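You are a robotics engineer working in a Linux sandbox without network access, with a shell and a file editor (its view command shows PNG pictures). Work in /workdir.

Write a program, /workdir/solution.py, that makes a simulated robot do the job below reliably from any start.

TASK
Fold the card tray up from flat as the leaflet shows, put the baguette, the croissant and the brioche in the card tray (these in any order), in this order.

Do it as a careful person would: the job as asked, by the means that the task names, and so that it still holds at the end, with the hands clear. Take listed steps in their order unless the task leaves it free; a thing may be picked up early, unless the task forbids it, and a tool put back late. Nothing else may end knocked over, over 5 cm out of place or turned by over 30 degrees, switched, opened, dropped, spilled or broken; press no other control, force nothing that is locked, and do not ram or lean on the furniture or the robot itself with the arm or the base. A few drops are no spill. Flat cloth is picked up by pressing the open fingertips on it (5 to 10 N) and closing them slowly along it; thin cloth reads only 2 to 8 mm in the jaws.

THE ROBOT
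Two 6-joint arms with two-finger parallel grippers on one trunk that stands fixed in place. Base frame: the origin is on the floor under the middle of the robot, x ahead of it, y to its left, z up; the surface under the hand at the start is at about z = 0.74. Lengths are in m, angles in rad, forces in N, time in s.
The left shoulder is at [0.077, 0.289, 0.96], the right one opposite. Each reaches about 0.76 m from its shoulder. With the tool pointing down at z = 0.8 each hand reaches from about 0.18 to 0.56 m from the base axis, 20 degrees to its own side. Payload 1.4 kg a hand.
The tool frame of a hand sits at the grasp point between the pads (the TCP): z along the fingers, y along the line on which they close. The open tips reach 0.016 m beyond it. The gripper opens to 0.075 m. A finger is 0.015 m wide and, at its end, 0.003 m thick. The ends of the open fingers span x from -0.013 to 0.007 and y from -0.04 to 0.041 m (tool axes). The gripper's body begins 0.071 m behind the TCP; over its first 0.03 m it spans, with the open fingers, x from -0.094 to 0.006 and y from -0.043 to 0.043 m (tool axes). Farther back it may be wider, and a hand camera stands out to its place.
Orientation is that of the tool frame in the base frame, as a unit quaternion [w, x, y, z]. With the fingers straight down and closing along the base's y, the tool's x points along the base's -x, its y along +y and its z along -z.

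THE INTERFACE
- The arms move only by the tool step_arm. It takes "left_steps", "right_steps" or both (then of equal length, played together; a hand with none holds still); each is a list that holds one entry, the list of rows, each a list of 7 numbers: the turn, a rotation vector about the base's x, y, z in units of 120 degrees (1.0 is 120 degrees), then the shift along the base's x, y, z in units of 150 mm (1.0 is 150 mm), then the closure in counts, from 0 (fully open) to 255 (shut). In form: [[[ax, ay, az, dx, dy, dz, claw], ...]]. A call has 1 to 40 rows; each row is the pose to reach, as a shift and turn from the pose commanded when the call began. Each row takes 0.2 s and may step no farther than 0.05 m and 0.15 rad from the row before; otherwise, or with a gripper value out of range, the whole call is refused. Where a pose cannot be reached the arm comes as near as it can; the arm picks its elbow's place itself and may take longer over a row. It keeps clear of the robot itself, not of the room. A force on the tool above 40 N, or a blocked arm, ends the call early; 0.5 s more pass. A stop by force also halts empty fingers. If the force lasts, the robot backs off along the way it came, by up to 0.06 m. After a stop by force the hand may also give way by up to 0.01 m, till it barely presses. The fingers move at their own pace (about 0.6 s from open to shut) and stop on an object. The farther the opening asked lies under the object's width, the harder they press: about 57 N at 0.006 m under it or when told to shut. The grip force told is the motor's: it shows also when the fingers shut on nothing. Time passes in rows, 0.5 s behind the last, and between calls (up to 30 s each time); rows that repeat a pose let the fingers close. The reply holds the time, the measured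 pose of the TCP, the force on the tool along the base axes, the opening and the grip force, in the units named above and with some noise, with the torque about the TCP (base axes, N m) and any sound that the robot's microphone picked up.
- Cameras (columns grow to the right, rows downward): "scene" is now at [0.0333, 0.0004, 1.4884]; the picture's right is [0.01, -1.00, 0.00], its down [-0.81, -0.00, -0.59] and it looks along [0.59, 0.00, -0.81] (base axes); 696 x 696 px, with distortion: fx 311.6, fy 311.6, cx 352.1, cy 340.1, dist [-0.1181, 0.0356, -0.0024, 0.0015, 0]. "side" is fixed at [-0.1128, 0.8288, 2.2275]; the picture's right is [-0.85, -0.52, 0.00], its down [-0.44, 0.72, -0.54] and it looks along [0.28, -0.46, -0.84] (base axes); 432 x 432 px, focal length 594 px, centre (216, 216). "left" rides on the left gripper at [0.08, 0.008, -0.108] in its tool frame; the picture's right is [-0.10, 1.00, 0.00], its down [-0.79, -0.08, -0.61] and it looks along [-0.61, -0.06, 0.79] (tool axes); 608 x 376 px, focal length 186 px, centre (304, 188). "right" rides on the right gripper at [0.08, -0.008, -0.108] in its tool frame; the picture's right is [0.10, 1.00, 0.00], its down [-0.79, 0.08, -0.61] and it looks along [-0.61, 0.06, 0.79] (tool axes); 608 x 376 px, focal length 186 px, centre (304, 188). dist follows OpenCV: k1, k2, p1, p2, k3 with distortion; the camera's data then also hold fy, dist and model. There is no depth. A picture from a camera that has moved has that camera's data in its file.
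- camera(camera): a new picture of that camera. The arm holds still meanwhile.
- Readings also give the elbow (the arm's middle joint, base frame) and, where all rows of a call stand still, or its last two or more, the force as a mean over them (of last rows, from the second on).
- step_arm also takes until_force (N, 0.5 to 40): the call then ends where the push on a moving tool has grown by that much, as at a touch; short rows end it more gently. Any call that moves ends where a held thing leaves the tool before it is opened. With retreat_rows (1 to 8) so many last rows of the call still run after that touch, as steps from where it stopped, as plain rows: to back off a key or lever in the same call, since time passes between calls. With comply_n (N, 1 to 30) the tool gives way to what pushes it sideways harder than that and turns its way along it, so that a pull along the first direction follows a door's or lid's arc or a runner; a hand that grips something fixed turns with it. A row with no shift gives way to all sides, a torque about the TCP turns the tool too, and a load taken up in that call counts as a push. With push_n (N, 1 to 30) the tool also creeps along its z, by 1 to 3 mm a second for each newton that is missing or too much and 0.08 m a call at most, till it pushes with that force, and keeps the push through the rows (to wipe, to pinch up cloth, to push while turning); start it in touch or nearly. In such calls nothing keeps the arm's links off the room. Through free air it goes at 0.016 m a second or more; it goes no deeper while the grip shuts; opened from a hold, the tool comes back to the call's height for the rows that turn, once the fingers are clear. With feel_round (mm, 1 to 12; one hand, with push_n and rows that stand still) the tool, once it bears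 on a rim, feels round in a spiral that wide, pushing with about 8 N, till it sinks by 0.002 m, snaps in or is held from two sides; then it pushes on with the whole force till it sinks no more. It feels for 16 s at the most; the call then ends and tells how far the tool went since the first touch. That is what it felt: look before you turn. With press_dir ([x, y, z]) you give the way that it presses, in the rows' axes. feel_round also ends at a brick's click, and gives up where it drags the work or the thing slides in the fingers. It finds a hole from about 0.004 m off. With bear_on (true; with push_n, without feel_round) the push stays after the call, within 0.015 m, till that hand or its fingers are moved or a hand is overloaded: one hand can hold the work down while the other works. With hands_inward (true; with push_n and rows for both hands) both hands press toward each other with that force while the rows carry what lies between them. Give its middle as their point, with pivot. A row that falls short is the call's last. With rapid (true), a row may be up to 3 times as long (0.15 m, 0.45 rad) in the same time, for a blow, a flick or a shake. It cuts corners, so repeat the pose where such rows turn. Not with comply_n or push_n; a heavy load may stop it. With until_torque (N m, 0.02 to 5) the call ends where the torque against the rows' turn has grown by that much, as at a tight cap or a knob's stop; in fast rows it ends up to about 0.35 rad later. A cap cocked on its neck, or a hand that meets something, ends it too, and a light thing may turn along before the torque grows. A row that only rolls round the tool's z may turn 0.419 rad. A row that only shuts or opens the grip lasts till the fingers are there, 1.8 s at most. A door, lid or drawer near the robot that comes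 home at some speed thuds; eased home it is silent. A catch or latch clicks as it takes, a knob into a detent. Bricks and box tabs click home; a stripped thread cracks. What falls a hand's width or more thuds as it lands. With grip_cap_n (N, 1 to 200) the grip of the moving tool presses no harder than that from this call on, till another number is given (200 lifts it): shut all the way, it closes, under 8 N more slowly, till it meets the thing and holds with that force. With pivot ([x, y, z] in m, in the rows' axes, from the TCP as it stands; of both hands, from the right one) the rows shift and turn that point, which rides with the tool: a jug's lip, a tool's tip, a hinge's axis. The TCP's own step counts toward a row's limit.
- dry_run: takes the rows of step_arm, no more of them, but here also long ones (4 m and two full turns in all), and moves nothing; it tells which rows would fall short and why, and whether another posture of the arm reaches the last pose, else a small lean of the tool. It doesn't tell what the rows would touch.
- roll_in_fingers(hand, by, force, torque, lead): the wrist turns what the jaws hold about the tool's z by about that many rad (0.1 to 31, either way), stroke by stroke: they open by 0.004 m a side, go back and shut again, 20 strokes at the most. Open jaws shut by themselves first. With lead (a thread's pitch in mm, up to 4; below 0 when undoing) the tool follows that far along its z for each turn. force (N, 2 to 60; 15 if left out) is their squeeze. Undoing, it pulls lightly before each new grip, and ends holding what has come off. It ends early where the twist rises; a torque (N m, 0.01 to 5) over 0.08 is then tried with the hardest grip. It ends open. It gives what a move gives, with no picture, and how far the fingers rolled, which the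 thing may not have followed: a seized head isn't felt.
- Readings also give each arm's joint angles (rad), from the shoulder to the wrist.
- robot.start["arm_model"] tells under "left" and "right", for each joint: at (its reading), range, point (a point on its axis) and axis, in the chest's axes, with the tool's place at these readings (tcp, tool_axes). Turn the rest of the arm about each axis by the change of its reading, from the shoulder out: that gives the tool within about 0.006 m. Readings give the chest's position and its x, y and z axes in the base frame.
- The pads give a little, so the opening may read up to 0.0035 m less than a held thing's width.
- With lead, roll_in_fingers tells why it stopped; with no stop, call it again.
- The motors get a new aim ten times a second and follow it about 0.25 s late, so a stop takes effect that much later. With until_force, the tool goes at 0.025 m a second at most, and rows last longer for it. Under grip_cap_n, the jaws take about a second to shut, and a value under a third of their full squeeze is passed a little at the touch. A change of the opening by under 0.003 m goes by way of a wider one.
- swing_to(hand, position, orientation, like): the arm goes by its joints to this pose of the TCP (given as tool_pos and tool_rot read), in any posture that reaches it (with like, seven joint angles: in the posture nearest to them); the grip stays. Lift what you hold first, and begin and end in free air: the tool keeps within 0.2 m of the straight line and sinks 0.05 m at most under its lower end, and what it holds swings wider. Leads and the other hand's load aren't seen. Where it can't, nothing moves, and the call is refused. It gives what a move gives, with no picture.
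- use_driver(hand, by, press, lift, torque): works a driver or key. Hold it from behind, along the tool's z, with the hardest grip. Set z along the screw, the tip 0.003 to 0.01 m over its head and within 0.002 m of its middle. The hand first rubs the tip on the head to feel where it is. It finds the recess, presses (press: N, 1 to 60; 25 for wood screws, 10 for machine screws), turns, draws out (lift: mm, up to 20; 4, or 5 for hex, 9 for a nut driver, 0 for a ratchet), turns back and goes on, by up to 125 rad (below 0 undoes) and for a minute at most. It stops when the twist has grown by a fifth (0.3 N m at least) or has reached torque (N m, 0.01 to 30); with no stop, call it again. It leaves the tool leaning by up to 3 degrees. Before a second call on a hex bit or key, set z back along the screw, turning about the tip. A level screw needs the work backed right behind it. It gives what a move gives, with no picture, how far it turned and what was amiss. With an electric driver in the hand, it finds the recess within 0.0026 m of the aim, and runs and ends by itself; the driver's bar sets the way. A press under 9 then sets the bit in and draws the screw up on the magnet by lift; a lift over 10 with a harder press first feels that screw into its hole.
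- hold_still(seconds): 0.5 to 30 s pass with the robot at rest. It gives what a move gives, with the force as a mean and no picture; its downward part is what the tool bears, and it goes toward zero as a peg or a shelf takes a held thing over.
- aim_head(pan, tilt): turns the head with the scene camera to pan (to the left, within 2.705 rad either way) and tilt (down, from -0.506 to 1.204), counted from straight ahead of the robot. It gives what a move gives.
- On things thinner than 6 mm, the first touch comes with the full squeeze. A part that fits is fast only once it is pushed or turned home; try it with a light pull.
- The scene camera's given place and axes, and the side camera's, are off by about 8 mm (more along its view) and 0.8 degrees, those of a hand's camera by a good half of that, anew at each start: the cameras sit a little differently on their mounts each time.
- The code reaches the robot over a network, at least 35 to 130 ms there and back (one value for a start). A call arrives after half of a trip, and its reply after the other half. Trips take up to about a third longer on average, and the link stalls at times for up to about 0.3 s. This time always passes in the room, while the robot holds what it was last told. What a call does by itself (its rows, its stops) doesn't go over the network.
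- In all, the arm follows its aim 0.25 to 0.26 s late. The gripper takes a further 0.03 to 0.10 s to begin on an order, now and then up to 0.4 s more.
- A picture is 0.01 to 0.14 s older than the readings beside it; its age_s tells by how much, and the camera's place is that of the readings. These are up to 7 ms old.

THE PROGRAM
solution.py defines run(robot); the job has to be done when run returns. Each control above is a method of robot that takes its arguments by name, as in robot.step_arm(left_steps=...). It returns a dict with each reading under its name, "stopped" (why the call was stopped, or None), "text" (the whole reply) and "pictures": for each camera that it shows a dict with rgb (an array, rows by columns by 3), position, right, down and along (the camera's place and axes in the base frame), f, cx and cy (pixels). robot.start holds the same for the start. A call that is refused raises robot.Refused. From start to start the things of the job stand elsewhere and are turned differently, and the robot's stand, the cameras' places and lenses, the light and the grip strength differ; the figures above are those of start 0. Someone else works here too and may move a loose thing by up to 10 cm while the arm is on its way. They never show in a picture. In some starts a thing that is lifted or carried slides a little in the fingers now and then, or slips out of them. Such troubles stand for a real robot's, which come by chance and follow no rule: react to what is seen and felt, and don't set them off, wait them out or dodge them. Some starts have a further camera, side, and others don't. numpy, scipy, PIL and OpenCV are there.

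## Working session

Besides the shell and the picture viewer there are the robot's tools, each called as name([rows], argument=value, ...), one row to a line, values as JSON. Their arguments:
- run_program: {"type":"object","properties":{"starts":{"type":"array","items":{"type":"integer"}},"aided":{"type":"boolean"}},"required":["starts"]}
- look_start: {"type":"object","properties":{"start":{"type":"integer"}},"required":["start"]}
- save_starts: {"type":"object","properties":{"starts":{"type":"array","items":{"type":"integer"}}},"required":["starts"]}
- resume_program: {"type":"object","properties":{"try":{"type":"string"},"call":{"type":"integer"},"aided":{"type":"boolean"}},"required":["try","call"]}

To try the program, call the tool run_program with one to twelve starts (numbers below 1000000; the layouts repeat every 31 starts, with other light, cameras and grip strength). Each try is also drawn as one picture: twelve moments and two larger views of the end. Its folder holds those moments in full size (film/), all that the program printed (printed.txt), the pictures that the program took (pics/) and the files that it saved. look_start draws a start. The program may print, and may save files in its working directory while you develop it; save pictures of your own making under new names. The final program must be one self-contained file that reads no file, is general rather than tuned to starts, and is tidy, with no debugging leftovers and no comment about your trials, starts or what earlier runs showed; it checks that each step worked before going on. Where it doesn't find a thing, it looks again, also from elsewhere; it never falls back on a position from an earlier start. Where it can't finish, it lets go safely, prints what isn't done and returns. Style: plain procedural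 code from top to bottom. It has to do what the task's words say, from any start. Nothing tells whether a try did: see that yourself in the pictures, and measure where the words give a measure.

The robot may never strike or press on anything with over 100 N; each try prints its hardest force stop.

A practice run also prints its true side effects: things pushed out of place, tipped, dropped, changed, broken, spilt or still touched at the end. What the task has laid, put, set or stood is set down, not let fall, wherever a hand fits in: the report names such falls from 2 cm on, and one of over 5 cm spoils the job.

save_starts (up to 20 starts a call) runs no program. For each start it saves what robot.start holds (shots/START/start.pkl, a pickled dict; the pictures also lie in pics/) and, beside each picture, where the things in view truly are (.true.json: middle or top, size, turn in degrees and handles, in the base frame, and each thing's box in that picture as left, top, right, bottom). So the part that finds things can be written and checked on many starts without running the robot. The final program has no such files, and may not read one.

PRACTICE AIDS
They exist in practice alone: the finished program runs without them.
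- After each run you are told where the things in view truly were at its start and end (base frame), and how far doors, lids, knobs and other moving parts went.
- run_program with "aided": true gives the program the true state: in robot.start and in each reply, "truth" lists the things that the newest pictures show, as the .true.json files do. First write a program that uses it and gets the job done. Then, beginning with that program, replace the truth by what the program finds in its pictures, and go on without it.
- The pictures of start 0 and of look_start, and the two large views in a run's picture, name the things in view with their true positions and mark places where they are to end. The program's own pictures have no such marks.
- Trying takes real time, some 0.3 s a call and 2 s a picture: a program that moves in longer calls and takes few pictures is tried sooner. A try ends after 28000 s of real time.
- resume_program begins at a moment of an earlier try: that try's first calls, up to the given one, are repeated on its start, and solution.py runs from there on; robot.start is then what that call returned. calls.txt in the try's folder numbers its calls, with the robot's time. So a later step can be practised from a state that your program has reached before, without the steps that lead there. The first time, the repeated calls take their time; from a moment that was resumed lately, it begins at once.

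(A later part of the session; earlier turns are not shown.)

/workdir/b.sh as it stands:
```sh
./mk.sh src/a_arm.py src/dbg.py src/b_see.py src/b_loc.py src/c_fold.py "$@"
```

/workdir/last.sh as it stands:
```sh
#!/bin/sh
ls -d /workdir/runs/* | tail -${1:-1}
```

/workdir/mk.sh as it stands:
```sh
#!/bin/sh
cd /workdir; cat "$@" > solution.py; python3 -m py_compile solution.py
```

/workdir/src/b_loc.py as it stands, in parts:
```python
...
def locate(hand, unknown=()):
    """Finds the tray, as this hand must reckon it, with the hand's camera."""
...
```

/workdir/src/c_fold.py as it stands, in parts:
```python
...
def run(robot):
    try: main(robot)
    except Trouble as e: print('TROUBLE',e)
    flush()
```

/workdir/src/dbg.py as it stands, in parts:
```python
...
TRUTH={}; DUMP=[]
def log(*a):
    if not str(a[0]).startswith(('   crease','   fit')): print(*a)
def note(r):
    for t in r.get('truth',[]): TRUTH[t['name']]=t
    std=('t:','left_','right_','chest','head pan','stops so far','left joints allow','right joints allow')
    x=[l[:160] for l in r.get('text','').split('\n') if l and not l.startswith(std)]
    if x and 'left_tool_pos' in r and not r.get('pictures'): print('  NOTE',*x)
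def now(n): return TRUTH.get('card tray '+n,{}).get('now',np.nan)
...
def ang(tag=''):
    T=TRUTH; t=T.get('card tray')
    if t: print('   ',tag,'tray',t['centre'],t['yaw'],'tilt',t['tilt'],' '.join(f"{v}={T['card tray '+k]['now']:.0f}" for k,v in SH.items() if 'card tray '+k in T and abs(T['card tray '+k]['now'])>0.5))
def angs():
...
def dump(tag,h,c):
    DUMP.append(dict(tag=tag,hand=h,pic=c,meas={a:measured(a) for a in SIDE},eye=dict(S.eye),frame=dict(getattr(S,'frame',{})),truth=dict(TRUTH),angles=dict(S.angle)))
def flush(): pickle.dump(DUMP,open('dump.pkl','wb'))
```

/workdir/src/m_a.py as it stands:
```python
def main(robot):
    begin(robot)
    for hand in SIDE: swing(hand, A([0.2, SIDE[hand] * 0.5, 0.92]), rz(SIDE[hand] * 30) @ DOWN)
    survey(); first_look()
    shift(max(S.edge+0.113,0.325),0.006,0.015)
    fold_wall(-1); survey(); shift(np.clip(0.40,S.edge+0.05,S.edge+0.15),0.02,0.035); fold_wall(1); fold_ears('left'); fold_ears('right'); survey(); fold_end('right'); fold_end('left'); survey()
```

```bash
cd /workdir; python3 - <<'E'
s=open('src/dbg.py').read()
s=s.replace("def log(*a):\n    if not str(a[0]).startswith(('   crease','   fit')): print(*a)","LOG=[]\ndef log(*a):\n    if not str(a[0]).startswith('   crease'): LOG.append(' '.join(map(str,a)))")
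s=s.replace("print('  NOTE'","log('  NOTE'").replace("if t: print('   ',tag","if t: log('   ',tag")
s=s.replace("def flush(): pickle.dump(DUMP,open('dump.pkl','wb'))","def flush(): pickle.dump(DUMP,open('dump.pkl','wb')); open('log.txt','w').write('\\n'.join(LOG)+'\\n')")
s=s.replace("def note(r):\n","CALLS=[0]\ndef note(r):\n    CALLS[0]+=1\n")
s=s.replace("if t: log('   ',tag,","if t: log('    #%d'%(CALLS[0]-1),tag,")
open('src/dbg.py','w').write(s)
s=open('src/c_fold.py').read()
s=s.replace("""    except Trouble as e: print('TROUBLE',e)
    flush()""","""    except Trouble as e: print('TROUBLE',e); log('TROUBLE',e)
    finally: flush()""")
open('src/c_fold.py','w').write(s)
E
cat > lg.sh <<'E'
#!/bin/sh
# lg.sh N [pattern to drop]
for r in $(/workdir/last.sh ${1:-1}); do echo "== $r"; grep -v "^   fit\|^  locate.*{}\|^calib\|^bias${2}" $r/log.txt | cut -c1-170; done
E
chmod +x lg.sh; ./b.sh src/m_a.py
```

```text
(no output)
```

run_program(starts=[1,20,8], aided=true)

```text
start 1: the program ran to its end; ended at 394 s after 252 calls; force stops 0; side effects: none; picture: runs/045_start1/film.png
truly, at the start (base frame, m): card tray middle [0.413, 0.098, 0.741], turned -84.0 degrees; baguette middle [0.496, -0.276, 0.77], turned -59.0 degrees; card tray inside top [0.417, 0.098, 0.742], turned -84.0 degrees; croissant middle [0.587, -0.426, 0.771], turned -59.0 degrees; brioche middle [0.515, -0.365, 0.78], turned -59.0 degrees; card tray front wall middle [0.303, 0.086, 0.741], turned to 0.0 degrees (shut 90.0, open 0.0); card tray right front ear middle [0.32, -0.061, 0.741], turned to 0.0 degrees (shut 90.0, open 0.0); card tray right outer wall middle [0.427, -0.035, 0.741], turned to 0.0 degrees (shut 90.0, open 0.0); card tray right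 wall top middle [0.43, -0.059, 0.741], turned to 0.0 degrees (shut 90.0, open 0.0); card tray right inner wall middle [0.432, -0.083, 0.741], turned to 0.0 degrees (shut 90.0, open 0.0); card tray left front ear middle [0.289, 0.233, 0.741], turned to 0.0 degrees (shut 90.0, open 0.0); card tray left outer wall middle [0.4, 0.23, 0.741], turned to 0.0 degrees (shut 90.0, open 0.0); card tray left wall top middle [0.397, 0.254, 0.741], turned to 0.0 degrees (shut 90.0, open 0.0); card tray back wall middle [0.523, 0.109, 0.741], turned to 0.0 degrees (shut 90.0, open 0.0); card tray right back ear middle [0.537, -0.038, 0.741], turned to 0.0 degrees (shut 90.0, open 0.0); card tray left inner wall middle [0.394, 0.278, 0.741], turned to 0.0 degrees (shut 90.0, open 0.0)
truly, at the end (base frame, m): card tray middle [0.402, 0.102, 0.741], turned -94.0 degrees; baguette middle [0.496, -0.276, 0.77], turned -59.0 degrees; card tray inside top [0.406, 0.101, 0.742], turned -94.0 degrees; croissant middle [0.587, -0.426, 0.771], turned -59.0 degrees; brioche middle [0.515, -0.365, 0.78], turned -59.0 degrees; card tray left front ear middle [0.321, 0.256, 0.761], turned to 1.0 degrees (shut 90.0, open 0.0); card tray left inner wall middle [0.415, 0.282, 0.744], turned to -1.3 degrees (shut 90.0, open 0.0); card tray left wall top middle [0.414, 0.258, 0.742], turned to 7.2 degrees (shut 90.0, open 0.0); card tray left outer wall middle [0.412, 0.234, 0.741], turned to 0.5 degrees (shut 90.0, open 0.0); wooden bread board middle [0.542, -0.351, 0.746], turned -59.0 degrees; card tray left back ear middle [0.466, 0.208, 0.772], turned to 86.1 degrees (shut 90.0, open 0.0); card tray front wall middle [0.309, 0.108, 0.763], turned to 78.8 degrees (shut 90.0, open 0.0)
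truly, parts that move: card tray front wall turns from 90 (shut) to 0 (open) degrees: 0 at the start, -0.1 to 147.4 on the way, 78.8 at the end; card tray right front ear turns from 90 (shut) to 0 (open) degrees: 0 at the start, -24 to 0.6 on the way, -10.1 at the end; card tray right outer wall turns from 90 (shut) to 0 (open) degrees: 0 at the start, -0.1 to 94.9 on the way, 49 at the end; card tray right wall top turns from 90 (shut) to 0 (open) degrees: 0 at the start, 0 to 58.1 on the way, 27.6 at the end; card tray right inner wall turns from 90 (shut) to 0 (open) degrees: 0 at the start, -3.3 to 14.5 on the way, 1.2 at the end; card tray left front ear turns from 90 (shut) to 0 (open) degrees: 0 at the start, -24 to 14.8 on the way, 1 at the end; card tray left outer wall turns from 90 (shut) to 0 (open) degrees: 0 at the start, -0.1 to 1.9 on the way, 0.5 at the end; card tray left wall top turns from 90 (shut) to 0 (open) degrees: 0 at the start, -0.1 to 21.4 on the way, 7.2 at the end

start 20: the program ran to its end; ended at 61 s after 39 calls; force stops 0; side effects: card tray is still touched; picture: runs/045_start20/film.png
truly, at the start (base frame, m): card tray middle [0.389, 0.123, 0.741], turned -83.0 degrees; baguette middle [0.581, -0.311, 0.77], turned 173.0 degrees; card tray inside top [0.393, 0.123, 0.742], turned -83.0 degrees; croissant middle [0.407, -0.291, 0.771], turned 173.0 degrees; brioche middle [0.499, -0.271, 0.78], turned 173.0 degrees; card tray front wall middle [0.279, 0.109, 0.741], turned to 0.0 degrees (shut 90.0, open 0.0); card tray right front ear middle [0.3, -0.038, 0.741], turned to 0.0 degrees (shut 90.0, open 0.0); wooden bread board middle [0.494, -0.301, 0.746], turned 173.0 degrees; card tray right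 outer wall middle [0.406, -0.009, 0.741], turned to 0.0 degrees (shut 90.0, open 0.0); card tray right wall top middle [0.409, -0.033, 0.741], turned to 0.0 degrees (shut 90.0, open 0.0); card tray right inner wall middle [0.412, -0.057, 0.741], turned to 0.0 degrees (shut 90.0, open 0.0); card tray left front ear middle [0.262, 0.256, 0.741], turned to 0.0 degrees (shut 90.0, open 0.0); card tray left outer wall middle [0.372, 0.255, 0.741], turned to 0.0 degrees (shut 90.0, open 0.0); card tray left wall top middle [0.369, 0.279, 0.741], turned to 0.0 degrees (shut 90.0, open 0.0); card tray back wall middle [0.499, 0.137, 0.741], turned to 0.0 degrees (shut 90.0, open 0.0); card tray right back ear middle [0.516, -0.01, 0.741], turned to 0.0 degrees (shut 90.0, open 0.0)
truly, at the end (base frame, m): card tray middle [0.329, 0.159, 0.741], turned -90.0 degrees; baguette middle [0.581, -0.311, 0.77], turned 173.0 degrees; card tray inside top [0.333, 0.159, 0.742], turned -90.0 degrees; croissant middle [0.407, -0.291, 0.771], turned 173.0 degrees; brioche middle [0.499, -0.271, 0.78], turned 173.0 degrees; card tray right outer wall middle [0.329, 0.026, 0.741], turned to 0.1 degrees (shut 90.0, open 0.0); card tray back wall middle [0.439, 0.159, 0.741], turned to 0.1 degrees (shut 90.0, open 0.0); card tray left front ear middle [0.219, 0.306, 0.741], turned to 0.0 degrees (shut 90.0, open 0.0); card tray front wall middle [0.218, 0.158, 0.741], turned to 0.0 degrees (shut 90.0, open 0.0); card tray right wall top middle [0.33, 0.001, 0.741], turned to 0.4 degrees (shut 90.0, open 0.0); card tray right inner wall middle [0.33, -0.023, 0.741], turned to -0.0 degrees (shut 90.0, open 0.0); card tray right back ear middle [0.439, 0.011, 0.741], turned to 0.0 degrees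 (shut 90.0, open 0.0); card tray right front ear middle [0.22, 0.01, 0.741], turned to 0.0 degrees (shut 90.0, open 0.0); card tray left outer wall middle [0.328, 0.292, 0.741], turned to 0.0 degrees (shut 90.0, open 0.0); card tray left wall top middle [0.328, 0.316, 0.741], turned to 0.5 degrees (shut 90.0, open 0.0); card tray left inner wall middle [0.328, 0.34, 0.741], turned to -0.0 degrees (shut 90.0, open 0.0)
truly, parts that move: card tray front wall turns from 90 (shut) to 0 (open) degrees: 0 at the start, 0 to 0 on the way, 0 at the end; card tray right front ear turns from 90 (shut) to 0 (open) degrees: 0 at the start, 0 to 0 on the way, 0 at the end; card tray right outer wall turns from 90 (shut) to 0 (open) degrees: 0 at the start, 0 to 0.1 on the way, 0.1 at the end; card tray right wall top turns from 90 (shut) to 0 (open) degrees: 0 at the start, 0 to 0.4 on the way, 0.4 at the end; card tray right inner wall turns from 90 (shut) to 0 (open) degrees: 0 at the start, 0 to 0 on the way, -0 at the end; card tray left front ear turns from 90 (shut) to 0 (open) degrees: 0 at the start, 0 to 0 on the way, 0 at the end; card tray left outer wall turns from 90 (shut) to 0 (open) degrees: 0 at the start, -0.1 to 0.1 on the way, 0 at the end; card tray left wall top turns from 90 (shut) to 0 (open) degrees: 0 at the start, 0 to 0.5 on the way, 0.5 at the end
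TROUBLE a pose is out of reach

start 8: the program ran to its end; ended at 71 s after 42 calls; force stops 0; side effects: card tray is still touched; picture: runs/045_start8/film.png
truly, at the start (base frame, m): card tray middle [0.503, 0.098, 0.741], turned -88.0 degrees; baguette middle [0.477, -0.307, 0.77], turned -14.0 degrees; card tray inside top [0.507, 0.098, 0.742], turned -88.0 degrees; croissant middle [0.647, -0.35, 0.771], turned -14.0 degrees; brioche middle [0.553, -0.357, 0.78], turned -14.0 degrees; card tray front wall middle [0.392, 0.093, 0.741], turned to 0.0 degrees (shut 90.0, open 0.0); card tray right front ear middle [0.4, -0.055, 0.741], turned to 0.0 degrees (shut 90.0, open 0.0); card tray left front ear middle [0.388, 0.241, 0.741], turned to 0.0 degrees (shut 90.0, open 0.0); card tray right outer wall middle [0.508, -0.035, 0.741], turned to 0.0 degrees (shut 90.0, open 0.0); card tray right wall top middle [0.509, -0.06, 0.741], turned to 0.0 degrees (shut 90.0, open 0.0); card tray right inner wall middle [0.51, -0.083, 0.741], turned to 0.0 degrees (shut 90.0, open 0.0); card tray left outer wall middle [0.497, 0.23, 0.741], turned to 0.0 degrees (shut 90.0, open 0.0); card tray left wall top middle [0.496, 0.255, 0.741], turned to 0.0 degrees (shut 90.0, open 0.0); card tray left inner wall middle [0.495, 0.279, 0.741], turned to 0.0 degrees (shut 90.0, open 0.0); card tray back wall middle [0.613, 0.102, 0.741], turned to 0.0 degrees (shut 90.0, open 0.0); card tray right back ear middle [0.618, -0.046, 0.741], turned to 0.0 degrees (shut 90.0, open 0.0)
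truly, at the end (base frame, m): card tray middle [0.419, 0.109, 0.741], turned -91.0 degrees; baguette middle [0.477, -0.307, 0.77], turned -14.0 degrees; card tray inside top [0.423, 0.109, 0.742], turned -91.0 degrees; croissant middle [0.647, -0.35, 0.771], turned -14.0 degrees; brioche middle [0.553, -0.357, 0.78], turned -14.0 degrees; card tray left front ear middle [0.313, 0.26, 0.744], turned to -0.2 degrees (shut 90.0, open 0.0); card tray front wall middle [0.308, 0.112, 0.745], turned to 9.3 degrees (shut 90.0, open 0.0); card tray right outer wall middle [0.416, -0.024, 0.741], turned to 0.4 degrees (shut 90.0, open 0.0); card tray back wall middle [0.529, 0.106, 0.741], turned to 0.2 degrees (shut 90.0, open 0.0); card tray right wall top middle [0.415, -0.048, 0.741], turned to 0.4 degrees (shut 90.0, open 0.0); card tray right inner wall middle [0.415, -0.072, 0.742], turned to -0.0 degrees (shut 90.0, open 0.0); card tray right back ear middle [0.524, -0.042, 0.741], turned to 0.2 degrees (shut 90.0, open 0.0); card tray left outer wall middle [0.422, 0.242, 0.741], turned to 0.1 degrees (shut 90.0, open 0.0); card tray left wall top middle [0.422, 0.266, 0.741], turned to 0.5 degrees (shut 90.0, open 0.0); card tray right front ear middle [0.307, -0.037, 0.744], turned to 0.1 degrees (shut 90.0, open 0.0); card tray left inner wall middle [0.423, 0.29, 0.741], turned to -0.0 degrees (shut 90.0, open 0.0)
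truly, parts that move: card tray front wall turns from 90 (shut) to 0 (open) degrees: 0 at the start, 0 to 9.3 on the way, 9.3 at the end; card tray right front ear turns from 90 (shut) to 0 (open) degrees: 0 at the start, 0 to 0.1 on the way, 0.1 at the end; card tray left front ear turns from 90 (shut) to 0 (open) degrees: 0 at the start, -0.2 to 0 on the way, -0.2 at the end; card tray right outer wall turns from 90 (shut) to 0 (open) degrees: 0 at the start, -0.1 to 0.4 on the way, 0.4 at the end; card tray right wall top turns from 90 (shut) to 0 (open) degrees: 0 at the start, 0 to 0.5 on the way, 0.4 at the end; card tray right inner wall turns from 90 (shut) to 0 (open) degrees: 0 at the start, 0 to 0 on the way, -0 at the end; card tray left outer wall turns from 90 (shut) to 0 (open) degrees: 0 at the start, -0.1 to 0.1 on the way, 0.1 at the end; card tray left wall top turns from 90 (shut) to 0 (open) degrees: 0 at the start, 0 to 0.5 on the way, 0.5 at the end
TROUBLE stopped in row 6 (left hand): the arm was blocked (hand on something outside); the commanded pose is now the measured one
```

```bash
cd /workdir; ./lg.sh 3
```

```text
== /workdir/runs/045_start1
survey [0.4026 0.102  0.741 ] 5.2 edge 0.236 board (array([ 0.52 , -0.345]), -60)
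    #3  tray [0.413, 0.098, 0.741] -84.0 tilt 0 
shift [0.3591 0.1114] [-0.0534  0.0129] -5.222580103031563
    #10  tray [0.413, 0.098, 0.741] -84.0 tilt 0 
plan -1.11 [ 0.    -0.14   0.001] [ 14. -11.  -4.] [array([0.   , 0.14 , 0.001])]
survey [0.3633 0.1099 0.741 ] 1.1 edge 0.246 board (array([ 0.53, -0.35]), -60)
    #28  tray [0.364, 0.108, 0.741] -88.0 tilt 0 
shift [0.3591 0.1114] [-0.0042  0.0015] -1.0837813862607975
    #28  tray [0.364, 0.108, 0.741] -88.0 tilt 0 
plan -1.07 [ 0.015 -0.05   0.001] [45.  0.  0.] [0.03]
hold [  9.1 -51.9   1.1] [6.7, -2.1, 18.0]
   push [42.6 -7.3] [-5.2 -0.8] 0.0 
   up [35.1 14.5] [-10.5   2.2] 0.0 F=28
   up [27.6 26. ] [-7.8  1.4] 0.0 F=46
   up [15.1 35.5] [-7.4 -4.9] 0.0 F=67
   stand [-9.2 39.3] [-3.4 -1.7] 0.0 F=101
   stand [-15.9  36. ] [-3.3 -0.2] 0.0 F=113
   4 [-7.5 36.9] [-1.5  3.6] 0.0 F=99
   4 [-18.2  32.4] [-3.8 -2.9] 0.0 F=118
   4 [-18.7  21.3] [-3.1 -1.5] 0.0 F=132
   4 [-19.2  18.9] [-2.8 -2.4] 0.0 F=137
   7 [-19.4  18.6] [-4.2 -3.5] 0.0 F=139 RFe=-2 LFe=-2
   10 [-20.9  19.4] [-5.4 -4.7] 0.0 F=140 RFe=-5 LFe=-5
   12 [-22.2  19.9] [-6.7 -5.8] 0.0 F=142 RFe=-9 LFe=-9
   14 [-24.   19.9] [-7.8 -7.2] 0.0 F=146 RFe=-15 LFe=-15
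   held [-24.6  19.3] [-7.7 -6.9] 0.0 F=147 RFe=-24 LFe=-24
  locate right [0.3698 0.1112 0.7353] [-2.2  2.5 -1.8] {('wall', -1): 86, ('ear', -1, 1): -34, ('ear', -1, -1): 92}
    #62  tray [0.367, 0.11, 0.741] -90.0 tilt 0 F=87 RFe=-10 LFe=-10
survey [0.3655 0.1117 0.741 ] -1.1 edge 0.249 board (array([ 0.5275, -0.35  ]), -60)
    #65  tray [0.367, 0.11, 0.741] -90.0 tilt 0 F=87 RFe=-10 LFe=-10
shift [0.3988 0.11  ] [ 0.0332 -0.0017] 1.0961556379256632
    #65  tray [0.367, 0.11, 0.741] -90.0 tilt 0 F=87 RFe=-10 LFe=-10
plan -1.11 [ 0.    -0.14   0.001] [ 15. -10.   2.] [array([0.   , 0.14 , 0.001])]
survey [0.429  0.1085 0.741 ] -1.4 edge 0.249 board (array([ 0.5275, -0.35  ]), -60)
    #77  tray [0.414, 0.108, 0.741] -90.0 tilt 0 F=87 RFe=-10 LFe=-10
shift [0.3988 0.11  ] [-0.0302  0.0015] 1.4179890996433457
    #77  tray [0.414, 0.108, 0.741] -90.0 tilt 0 F=87 RFe=-10 LFe=-10
plan -1.11 [ 0.    -0.14   0.001] [ 15. -10.   3.] [array([0.   , 0.14 , 0.001])]
survey [0.4003 0.1106 0.741 ] -0.1 edge 0.249 board (array([ 0.5275, -0.35  ]), -60)
    #89  tray [0.387, 0.109, 0.741] -89.0 tilt 0 F=87 RFe=-10 LFe=-10
shift [0.3988 0.11  ] [-0.0015 -0.0006] 0.14762246086050385
    #89  tray [0.387, 0.109, 0.741] -89.0 tilt 0 F=87 RFe=-10 LFe=-10
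plan -0.97 [-0.035 -0.03   0.001] [45.  0.  0.] [0.03]
hold [-33.6 -32.7   1.5] [-2.9, -1.6, 17.6]
   down [51.8  5.9] [ 1.2 -6.8] 0.0 F=87 RFe=-10 LFe=-10
   push [42.6 -1.3] [-5.9  1.2] 0.0 
   ratchet [51.7 13.3] [ 0.4 -1.3] 0.0 
   push [42.  -1.2] [-5.8  1.1] 0.0 
   up [36.6 19.5] [-11.5   3.9] 0.0 B=30
   up [32.6 25.4] [-9.9  1.7] 0.0 B=38
   up [25.7 31.6] [-7.3  0.9] 0.0 B=51
   up [13.  38.3] [-6.   0.7] 0.0 B=70
   stand [-15.1  36.5] [-2.6 -0.8] 0.0 B=110
   4 [-6.6 24.8] [-3.4  2.1] 0.0 B=102
   4 [-22.9  26.9] [-3.1 -0.3] 0.0 B=127
   4 [-24.4  25. ] [-2.9 -2.2] 0.0 B=129
   7 [-22.5  20.7] [-5.3 -6. ] 0.0 
   10 [-22.4  20.9] [-7.  -3.6] 0.0 
   12 [-22.7  20.8] [-9.2 -4. ] 0.0 
   14 [-25.   19.3] [-10.8  -4.9] 0.0 
   held [-25.1  19.2] [-11.   -4.4] 0.0 
  locate right [0.3903 0.1088 0.7349] [-2.1  2.4 -1.2] {('wall', 1): 54, ('ear', 1, 1): 5, ('ear', 1, -1): 2}
    #127  tray [0.387, 0.11, 0.741] -89.0 tilt 0 F=87 B=76 RFe=-10 LFe=-10
plan -0.05 [ 0.    -0.03   0.001] [25.  0.  0.] [array([0., 0., 0.]), array([0., 0., 0.])]
hold [  0.1 -33.8   0.4] [0.5, 0.1, 10.2]
   ear [70.9 59.8 26.3] B=72 LBe=170
   ear [-98.8 115.6  31.9] F=94 LFe=15 LBe=87
  locate right [0.3974 0.1014 0.74  ] [-2.6  0.6 -5.9] {('ear', 1, 1): 109, ('ear', -1, 1): 111}
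    #148  tray [0.403, 0.102, 0.741] -94.0 tilt 0 F=87 B=73 RFe=-9 LFe=1 LBe=86 Ro=1
plan -0.55 [0.    0.03  0.001] [-25.   0.   0.] [array([  0., -20.,   0.])]
hold [-0.2 31.7  1.6] [0.3, -0.3, 9.4]
   ear [ 71.8 -58.9  26.7] F=87 B=74 RBe=159 LFe=1
  locate left [0.4016 0.1005 0.7419] [-0.3  1.7 -2.9] {('ear', 1, -1): 97}
    #165  tray [0.402, 0.102, 0.741] -94.0 tilt 0 F=87 B=74 RFe=-9 RBe=81 LFe=1 LBe=86 Ro=1
survey [0.4161 0.1019 0.741 ] -5.4 edge 0.249 board (array([ 0.5275, -0.35  ]), -60)
    #168  tray [0.402, 0.102, 0.741] -94.0 tilt 0 F=87 B=74 RFe=-9 RBe=81 LFe=1 LBe=86 Ro=1
plan -0.44 [0.    0.04  0.001] [-25.   0.   0.] [0]
hold [-1.7 41.9  0.9] [-1.1, 3.4, 15.5]
   down [108.2  -1.3] [-0.2 -5.7] 0.0 RBe=81
   push [87.2  0.8] [-4.4 -1.1] 0.0 
   18 [82.5 29.7] [-5.8  3.1] 0.0 Ro=9 Rt=11 Ri=10
   50 [53.3 68.4] [-2.6  0. ] 0.0 Ro=29 Rt=31 Ri=14
   75 [17.7 80.5] [-1.2 -1.5] 0.0 F=85 RFe=-11 Ro=46 Rt=51 Ri=13
   88 [ 0.3 81.8] [-1.  -1.5] 0.0 F=83 Ro=58 Rt=55
   95 [-7.5 75. ] [-2.   1.4] 0.0 RBe=86 Ro=71 Ri=10
   105 [-28.   74.2] [-1.9  1.5] 0.0 F=79 RBe=101 Ro=90 Rt=47 Ri=8
   125 [-34.1  71.7] [-2.6 -3.4] 0.0 B=76 RBe=105 Ro=94
   145 [-45.6  64.8] [1.2 0.1] 29.9 RBe=113 Rt=58 Ri=10
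   170 [-25.8  46.5] [-0.3 -0.5] 55.1 RBe=81 Ro=49 Rt=29 Ri=1
   185 [-21.5  20.1] [-0.5 -1.8] 50.0 
   200 [-10.9  11.6] [ 0.4 -2.4] 45.1 Ro=44
   0.033 [-18.1  17.1] [-1.2 -3.2] 33.2 RBe=79 Ro=55
   0.027 [-12.3  15.9] [-1.8 -4.2] 27.4 B=75 RBe=81 Ro=58 Rt=27 Ri=-0
   0.018 [-6.6 16.9] [-1.3 -3.5] 18.9 Ro=64 Rt=24 Ri=-2
   0.011 [-3.  19.3] [-1.2 -4.8] 11.1 RBe=84 Ro=72 Rt=18
   shut [-6.  21.6] [-0.1 -3. ] 3.6 B=74 RFe=-12 RBe=89 Ro=88 Rt=9
   open [-14.8  18.4] [-1.3 -3.3] 24.7 RBe=84 Ro=71 Rt=25 Ri=-0
   up [-9.8 76.9] [0.1 3.9] 24.7 Ro=69 Rt=26
    #208  tray [0.402, 0.101, 0.741] -94.0 tilt 0 F=79 B=74 RFe=-10 RBe=83 LFe=1 LBe=86 Ro=49 Rt=28 Ri=1
plan -0.21 [ 0.    -0.04   0.001] [25.  0.  0.] [0]
hold [ -2.7 -42.    3.6] [2.6, -4.3, 18.4]
   down [103.   -3.7] [ 0.5 -4.3] 0.0 RFe=-10 RBe=81 Ro=49 Rt=28 Ri=1
   push [90.8 -0.6] [-5.7 -0.9] 0.0 
   18 [82.3 29.3] [-5.5  2.6] 0.0 Lo=2 Lt=21 Li=15
   50 [42.8 63.1] [0.  3.2] 0.0 Lo=0 Lt=7 Li=-1
   75 [12.3 69.9] [0.2 1.5] 0.0 
   88 [-4.5 74.4] [-0.1  0.5] 0.0 
   95 [-14.9  73.9] [-0.1  2.8] 0.0 
   105 [-32.9  75.9] [-0.5  1.1] 0.0 
   125 [-37.9  69.8] [-1.1 -2.4] 0.0 
   145 [-35.7  57.2] [-0.2 -0.5] 29.9 
   170 [-33.3  42.1] [-0.  -0.2] 55.1 
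   185 [-32.6  29.5] [-0.2 -1.8] 50.0 
   200 [-16.4  15.5] [-0.3 -1.6] 45.1 
   0.033 [-29.5  19.2] [-0.4 -1.8] 33.0 
   0.027 [-24.9  15.4] [-0.2 -1.5] 27.0 
   0.018 [-18.   13.3] [-0.2 -1.5] 18.0 
   0.011 [-11.  12.] [-0.2 -1.3] 11.1 
   shut [-4.3 12.3] [0.  0.2] 0.3 LBe=90
   open [-18.6  13.4] [-0.2  1.3] 25.3 LBe=86
   up [-16.7  81.5] [0.  2.5] 25.3 
    #249  tray [0.402, 0.102, 0.741] -94.0 tilt 0 F=79 B=73 RFe=-10 RBe=81 LFe=1 LBe=86 Ro=49 Rt=28 Ri=1 Lt=7 Li=-1
survey [0.43   0.1931 0.741 ] -5.1 edge 0.259 board (array([ 0.5325, -0.3525]), 30)
    #252  tray [0.402, 0.102, 0.741] -94.0 tilt 0 F=79 B=73 RFe=-10 RBe=81 LFe=1 LBe=86 Ro=49 Rt=28 Ri=1 Lt=7 Li=-1
== /workdir/runs/045_start20
survey [0.3891 0.1325 0.741 ] 7.5 edge 0.201 board (array([ 0.49  , -0.2875]), -8)
    #3  tray [0.389, 0.123, 0.741] -83.0 tilt 0 
shift [0.325  0.1625] [-0.0645  0.0394] -7.510206959559266
    #10  tray [0.389, 0.123, 0.741] -83.0 tilt 0 
plan -1.11 [ 0.    -0.14   0.001] [ 14. -11.  -6.] [array([0.   , 0.14 , 0.001])]
survey [0.3279 0.1579 0.741 ] 0.6 edge 0.204 board (array([ 0.49  , -0.2975]), -8)
    #28  tray [0.329, 0.159, 0.741] -90.0 tilt 0 
shift [0.325  0.1625] [-0.0029  0.0046] -0.5915242205151602
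    #28  tray [0.329, 0.159, 0.741] -90.0 tilt 0 
plan -1.18 [ 0.015 -0.03   0.001] [25.  0.  0.] [0.07]
hold [  9.8 -33.7  -0.7] [5.5, -1.5, 20.6]
  NOTE left hand out of reach, approached as far as the arm can: row 1 (row 1: the arm would meet the robot's body; short by 0.012 m and 0.017 rad)
TROUBLE a pose is out of reach
== /workdir/runs/045_start8
survey [0.5001 0.1001 0.741 ] 2.2 edge 0.296 board (array([ 0.5525, -0.32  ]), -14)
    #3  tray [0.503, 0.098, 0.741] -88.0 tilt 0 
shift [0.4143 0.11  ] [-0.0908  0.0137] -2.1704790153726004
    #10  tray [0.503, 0.098, 0.741] -88.0 tilt 0 
plan -1.11 [ 0.    -0.14   0.001] [ 15. -10.  -1.] [array([0.   , 0.14 , 0.001])]
survey [0.4162 0.1072 0.741 ] 0.7 edge 0.301 board (array([ 0.5575, -0.3225]), -14)
    #28  tray [0.414, 0.109, 0.741] -89.0 tilt 0 
shift [0.4143 0.11  ] [-0.0019  0.0028] -0.6636516585152349
    #28  tray [0.414, 0.109, 0.741] -89.0 tilt 0 
plan -1.18 [ 0.015 -0.03   0.001] [25.  0.  0.] [0.07]
hold [  9.  -32.8  -1.5] [6.2, -0.6, 18.8]
   push [38.5 -6.6] [-4.8 -2. ] 0.0 
  NOTE stopped in row 6 (left hand): the arm was blocked (hand on something outside); the commanded pose is now the measured one
TROUBLE stopped in row 6 (left hand): the arm was blocked (hand on something outside); the commanded pose is now the measured one
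```

```bash
cd /workdir; ls; wc -l src/*; cat b.sh lg.sh; cat src/a_arm.py
```

```text
__pycache__
b.sh
dev
last.sh
lg.sh
mk.sh
pics
runs
shots
solution.py
src
start0
v
  325 src/a_arm.py
  133 src/b_loc.py
  183 src/b_see.py
   69 src/b_tmp.py
  354 src/c_fold.py
   34 src/dbg.py
    6 src/m_a.py
 1104 total
./mk.sh src/a_arm.py src/dbg.py src/b_see.py src/b_loc.py src/c_fold.py "$@"
#!/bin/sh
# lg.sh N [pattern to drop]
for r in $(/workdir/last.sh ${1:-1}); do echo "== $r"; grep -v "^   fit\|^  locate.*{}\|^calib\|^bias${2}" $r/log.txt | cut -c1-170; done
"""Folds the card tray from its flat blank and puts the three breads in it.

Tray frame: origin in the middle of the base, x (v) across the tray and away from the robot,
y (u) along the tray and to the left, z up. Angles are in degrees, except those of the joints.
"""
from itertools import product
from types import SimpleNamespace

import cv2
import numpy as np
from scipy.ndimage import map_coordinates
from scipy.optimize import least_squares
from scipy.spatial.transform import Rotation

A = np.array
UP = A([0, 0, 1.0])
DOWN = np.diag([-1.0, 1, -1])
SIDE = {'left': 1, 'right': -1}
OTHER = {'left': 'right', 'right': 'left'}

# The arm: link lengths, joint ranges, joint stiffness (N m/rad) and the lag that friction causes (rad).
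UPPER, FORE, FORE_OFFSET, WRIST = 0.264, 0.245, 0.0603, 0.0739
TOOL = A([0.044, 0, 0.1662])
TIP = A([0.001, 0, 0.016])
LOW = A([-2.583, -1.535, 0.035, -1.535, 0.035, -2.059])
HIGH = A([3.019, 2.059, 3.054, 1.535, 3.106, 2.059])
STIFFNESS = A([80, 80, 80, 15, 12, 10.0])
LAG = A([7, 19, 16, 17, 14, 13]) * 1e-3

# Balls that cover forearm, wrist and hand: link, centre and radius in mm.
BALLS = A([[0, -5, -7, -13, 44], [0, -2, 3, -67, 47], [0, 0, 0, -120, 35], [0, 30, 0, -180, 40],
           [0, 60, -10, -256, 66], [1, 10, -19, 21, 20], [1, -55, 2, -25, 32], [1, -71, -18, 4, 21],
           [1, 10, -7, -69, 46], [2, 3, 19, -5, 53], [3, -107, 43, -87, 4], [3, -81, -22, -103, 16],
           [3, -34, 21, -91, 14], [3, -26, -56, -86, 6], [3, 121, -15, -132, 4], [3, -29, 66, -38, 14],
           [3, -3, -60, -18, 12], [3, 56, 1, -118, 13]]) * [1, 0.001, 0.001, 0.001, 0.001]

# Kept clear round the trunk's axis, and the farthest that a pressing hand is aimed past its place.
TRUNK, STRAIN = 0.142, 0.118

# Points on the underside of the gripper's body and on its camera, in the tool frame.
HULL = A([(x, y, z) for x in np.linspace(-0.094, 0.006, 6) for y in np.linspace(-0.043, 0.043, 5)
          for z in (-0.071, -0.1, -0.13)] + [(x, y, -0.095) for x in (0.06, 0.09, 0.11) for y in (-0.025, 0.025)]
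         + [(x * t, y * t, -0.071 * t) for x in (-0.08, -0.04, 0) for y in (-0.025, 0.025) for t in (0.55, 0.8)])

S = SimpleNamespace()


class Trouble(Exception):
    """A move was stopped, or a step did not work."""


# ---------------------------------------------------------------- geometry and kinematics

def turn_of(vector):
    return Rotation.from_rotvec(vector).as_matrix()


def vector_of(R):
    return Rotation.from_matrix(R).as_rotvec()


def polar(angle):
    return A([np.cos(np.radians(angle)), np.sin(np.radians(angle))])


def bearing(x, y):
    return (np.degrees(np.arctan2(y, x)) + 60) % 360 - 60


def rx(angle):
    c, s = polar(angle)
    return A([[1, 0, 0], [0, c, -s], [0, s, c]])


def ry(angle):
    c, s = polar(angle)
    return A([[c, 0, s], [0, 1, 0], [-s, 0, c]])


def rz(angle):
    c, s = polar(angle)
    return A([[c, -s, 0], [s, c, 0], [0, 0, 1]])


def yaw_of(R):
    return np.degrees(np.arctan2(R[1, 0], R[0, 0]))


def links(hand, joints):
    """Axes and origin of the forearm, the two wrist links and the tool."""
    s, q = SIDE[hand], np.degrees(joints)
    base = rz(-s * q[0])
    fore = base @ ry(q[1] + q[2])
    wrist = fore @ ry(q[3])
    roll = wrist @ rx(-s * (q[4] - 90))
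    tool = roll @ rz(-s * q[5])
    elbow = A([0.06, s * 0.3, 0.9595]) + base @ ([0.02, 0, 0] + ry(q[1]) @ [0, 0, UPPER])
    first = elbow + fore @ [-FORE_OFFSET, 0, FORE]
    second = first + wrist @ [0, 0, WRIST]
    return [(first, fore), (second, wrist), (second, roll), (second + tool @ TOOL, tool)]


def forward(hand, joints):
    return links(hand, joints)[-1]


def inverse(hand, p, R):
    """Joint angles for a pose of the TCP, and the cosine of the elbow's bend (over 1: out of reach)."""
    s = SIDE[hand]
    w = p - R @ TOOL - [0.06, s * 0.3, 0.9595]
    heading = np.arctan2(w[1], w[0])
    local = rz(-np.degrees(heading)) @ R
    pitch = np.arctan2(local[0, 2], local[2, 2]) % (2 * np.pi)
    tilt = -np.arcsin(np.clip(local[1, 2], -1, 1))
    roll = np.radians(yaw_of(rx(-np.degrees(tilt)) @ ry(-np.degrees(pitch)) @ local))
    r, z = np.hypot(w[0], w[1]) - 0.02 - WRIST * np.sin(pitch), w[2] - WRIST * np.cos(pitch)
    lower = np.hypot(FORE, FORE_OFFSET)
    stretch = (r * r + z * z - UPPER ** 2 - lower ** 2) / (2 * UPPER * lower)
    bend = np.arccos(np.clip(stretch, -1, 1))
    shoulder = np.arctan2(r, z) - np.arctan2(lower * np.sin(bend), UPPER + lower * np.cos(bend))
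    elbow = bend + np.arctan2(FORE_OFFSET, FORE)
    return A([-s * heading, shoulder, elbow, pitch - shoulder - elbow, np.pi / 2 - s * tilt, -s * roll]), stretch


def tip_jacobian(hand, joints):
    def tip(q):
        p, R = forward(hand, q)
        return p + R @ TIP
    return (A([tip(joints + step) for step in np.eye(6) * 1e-5]) - tip(joints)).T / 1e-5


def wind_up(hand, joints, push):
    """How far the soft joints must be aimed past their place for the tip to push like this."""
    return tip_jacobian(hand, joints).T @ push / STIFFNESS if np.any(push) else np.zeros(6)


def balls(hand, joints):
    frames = A([np.c_[R * [1, SIDE[hand], 1], p] for p, R in links(hand, joints)])
    return np.einsum('kij,kj->ki', frames[BALLS[:, 0].astype(int)], np.c_[BALLS[:, 1:4], np.ones(len(BALLS))])


def shapes(hand, targets):
    """The arm's balls at these targets, as it stands and as it is aimed; None if one is out of reach."""
    found = []
    for p, R, _, push in targets:
        joints, stretch = inverse(hand, p, R)
        for q in (joints, joints + wind_up(hand, joints, push)):
            if stretch > 0.96 or (q < LOW + 0.04).any() or (q > HIGH - 0.04).any():
                return None
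            found.append(balls(hand, q))
        if (np.hypot(*found[-2][:, :2].T) - BALLS[:, 4]).min() < TRUNK or brushes(hand, p, R):
            return None
    return A(found)


def gap(one, other):
    apart = np.linalg.norm(one[:, None, :, None] - other[None, :, None], axis=-1)
    return (apart - BALLS[:, 4:] - BALLS[:, 4]).min()


def plan(hand, rest, *works):
    """Picks an option (cost, key, targets) for the other hand and for each of this hand's works, arms apart."""
    def reachable(arm, options):
        found = [(cost, key, shapes(arm, targets)) for cost, key, targets in options]
        return [option for option in found if option[2] is not None]

    def worth(option, other):
        room = gap(option[2], other[2])
        return -option[0] - 100 * max(0.018 - room, 0) if room > 0.004 else -np.inf

    works, best = [reachable(hand, work) for work in works], (-np.inf,)
    for other in reachable(OTHER[hand], rest) if all(works) else ():
        picks = [max(((worth(option, other), option[1]) for option in work), key=lambda pick: pick[0]) for work in works]
        total = sum(pick[0] for pick in picks) - other[0]
        if total > best[0]:
            best = (total, other[1], *(pick[1] for pick in picks))
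    if len(best) == 1:
        raise Trouble('the two hands cannot both reach the tray')
    log('plan', round(best[0],2), best[1][0], np.round(np.degrees(vector_of(best[1][1]@DOWN))), [b if np.isscalar(b) else np.round(np.degrees(vector_of(b@DOWN))) if np.shape(b[0])==(3,) and len(b)==3 else b[0] for b in best[2:]])
    return best[1:]


# ---------------------------------------------------------------- moving

def keep(reply):
    if 'left_tool_pos' in reply:
        S.last = reply
    note(reply)
    return reply


def measured(hand):
    w, x, y, z = S.last[hand + '_tool_rot']
    return A(S.last[hand + '_tool_pos']), Rotation.from_quat([x, y, z, w]).as_matrix()


def opening(hand):
    return S.last[hand + '_opening']


def claw_for(width):
    return int(np.clip(round(255 * (1 - width / 0.075)), 0, 255))


def settle(hand, p, R):
    """Notes that the hand is aimed at this pose and pushes on nothing."""
    S.aim[hand] = S.goal[hand] = (A(p, float), R)
    S.push[hand], S.wound[hand] = np.zeros(3), np.zeros(6)


def check(reply):
    if reply['stopped'] or 'out of reach' in reply['text']:
        for hand in SIDE:
            settle(hand, *measured(hand))
        raise Trouble(reply['stopped'] or 'a pose is out of reach')


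def swing(hand, p, R):
    x, y, z, w = Rotation.from_matrix(R).as_quat().tolist()
    like = np.insert(inverse(hand, A(p), R)[0], 2, 0).tolist()
    reply = keep(S.robot.swing_to(hand=hand, position=A(p, float).tolist(), orientation=[w, x, y, z], like=like))
    settle(hand, p, R)
    check(reply)


def target(p, R, claw=None, push=(0, 0, 0)):
    return A(p, float), R, claw, A(push, float)


def between(a, b, count):
    turn = vector_of(b[1] @ a[1].T)
    return [(a[0] + (b[0] - a[0]) * t, turn_of(turn * t) @ a[1], b[2], a[3] + (b[3] - a[3]) * t)
            for t in np.arange(1, count + 1) / count]


def subdivide(starts, paths, step, twist, ramp, least):
    """Rows through the targets of each hand, in step with one another."""
    rows = {hand: [starts[hand]] for hand in paths}
    for targets in zip(*paths.values()):
        legs = {hand: (rows[hand][-1], (p, R, rows[hand][-1][2] if claw is None else claw, push))
                for hand, (p, R, claw, push) in zip(paths, targets)}
        count = max(max(np.linalg.norm(b[0] - a[0]) / step, np.linalg.norm(vector_of(b[1] @ a[1].T)) / twist,
                        np.linalg.norm(b[3] - a[3]) / ramp, least) for a, b in legs.values())
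        for hand, (a, b) in legs.items():
            rows[hand] += between(a, b, int(np.ceil(count - 1e-6)))
    return {hand: rows[hand][1:] for hand in paths}


def lead(hand, rows, gain):
    """Aims that make the soft, rubbing joints follow the rows and push as the rows ask."""
    now = inverse(hand, *measured(hand))[0]
    aim = inverse(hand, *S.aim[hand])[0] - S.wound[hand]
    lag, aims = LAG * gain, []
    for p, R, claw, push in rows:
        wanted = inverse(hand, p, R)[0]
        moving = abs(wanted - now) > 3e-4
        aim = np.where(moving, wanted + lag * np.sign(wanted - now), np.clip(aim, wanted - lag, wanted + lag))
        now = np.where(moving, wanted, now)
        S.wound[hand] = wind_up(hand, wanted, push)
        aims.append(target(*forward(hand, aim + S.wound[hand]), claw))
    return aims


def play(paths, step=0.02, twist=0.08, ramp=3.0, least=1, gain=0.9, **options):
    """Moves hands through their targets (TCP, axes, claw, push). A hand left out keeps its push."""
    rows = subdivide({h: (*S.goal[h], S.claw[h], S.push[h]) for h in paths}, paths, step, twist, ramp, least)
    aims = subdivide({h: target(*S.aim[h], S.claw[h]) for h in paths},
                     {h: lead(h, rows[h], gain) for h in paths}, 0.048, 0.145, 1, 1)
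    for hand in paths:
        S.goal[hand], S.push[hand] = rows[hand][-1][:2], rows[hand][-1][3]
    for first in range(0, len(aims[hand]), 40):
        steps = {}
        for hand in paths:
            part, (p0, R0) = aims[hand][first:first + 40], S.aim[hand]
            steps[hand + '_steps'] = [[[*(vector_of(R @ R0.T) / np.radians(120)).tolist(),
                                        *((p - p0) / 0.15).tolist(), claw] for p, R, claw, _ in part]]
            S.aim[hand], S.claw[hand] = part[-1][:2], part[-1][2]
        reply = keep(S.robot.step_arm(**steps, **options))
        check(reply)
    return reply


def go(hand, targets, **how):
    return play({hand: targets}, **how)


def travel(hand, targets):
    return go(hand, targets, step=0.04, twist=0.13)


def picture(camera):
    return keep(S.robot.camera(camera=camera))['pictures'][camera]


def give(R, push):
    """How far the fingertip stays behind its reading when it pushes."""
    return 0.0003 * push - 0.0002 * R[:, 2] * (R[:, 2] @ push)


def on_tray(hand, place, R, claw=None, push=(0, 0, 0), point=TIP):
    """Target that brings a point of the tool to a place; place, axes and push are in the tray frame."""
    origin, T = S.frame[hand]
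    push = A(push, float)
    return target(origin + T @ (place + give(R, push) - R @ point), T @ R, claw, T @ push)


def tip_on_tray(hand, point=TIP):
    (origin, T), (p, R) = S.frame[hand], measured(hand)
    return T.T @ (p + R @ point - give(R, S.push[hand]) - origin)


def felt(hand):
    """The tip's push in the tray frame, from how far the joints stay behind their aim."""
    joints = inverse(hand, *measured(hand))[0]
    behind = inverse(hand, *S.aim[hand])[0] - joints
    behind -= np.clip(behind, -LAG / 2, LAG / 2)
    weighted = tip_jacobian(hand, joints).T / (STIFFNESS * LAG)[:, None]
    return S.frame[hand][1].T @ np.linalg.lstsq(weighted, behind / LAG, rcond=None)[0]


def pointing(hand, lean=0, pitch=0, yaw=0):
    """Fingers down and closing along the tray (yaw 90: across it), leaning to the hand's side and to the robot."""
    return ry(-pitch) @ rx(-SIDE[hand] * lean) @ rz(-SIDE[hand] * yaw) @ DOWN
```

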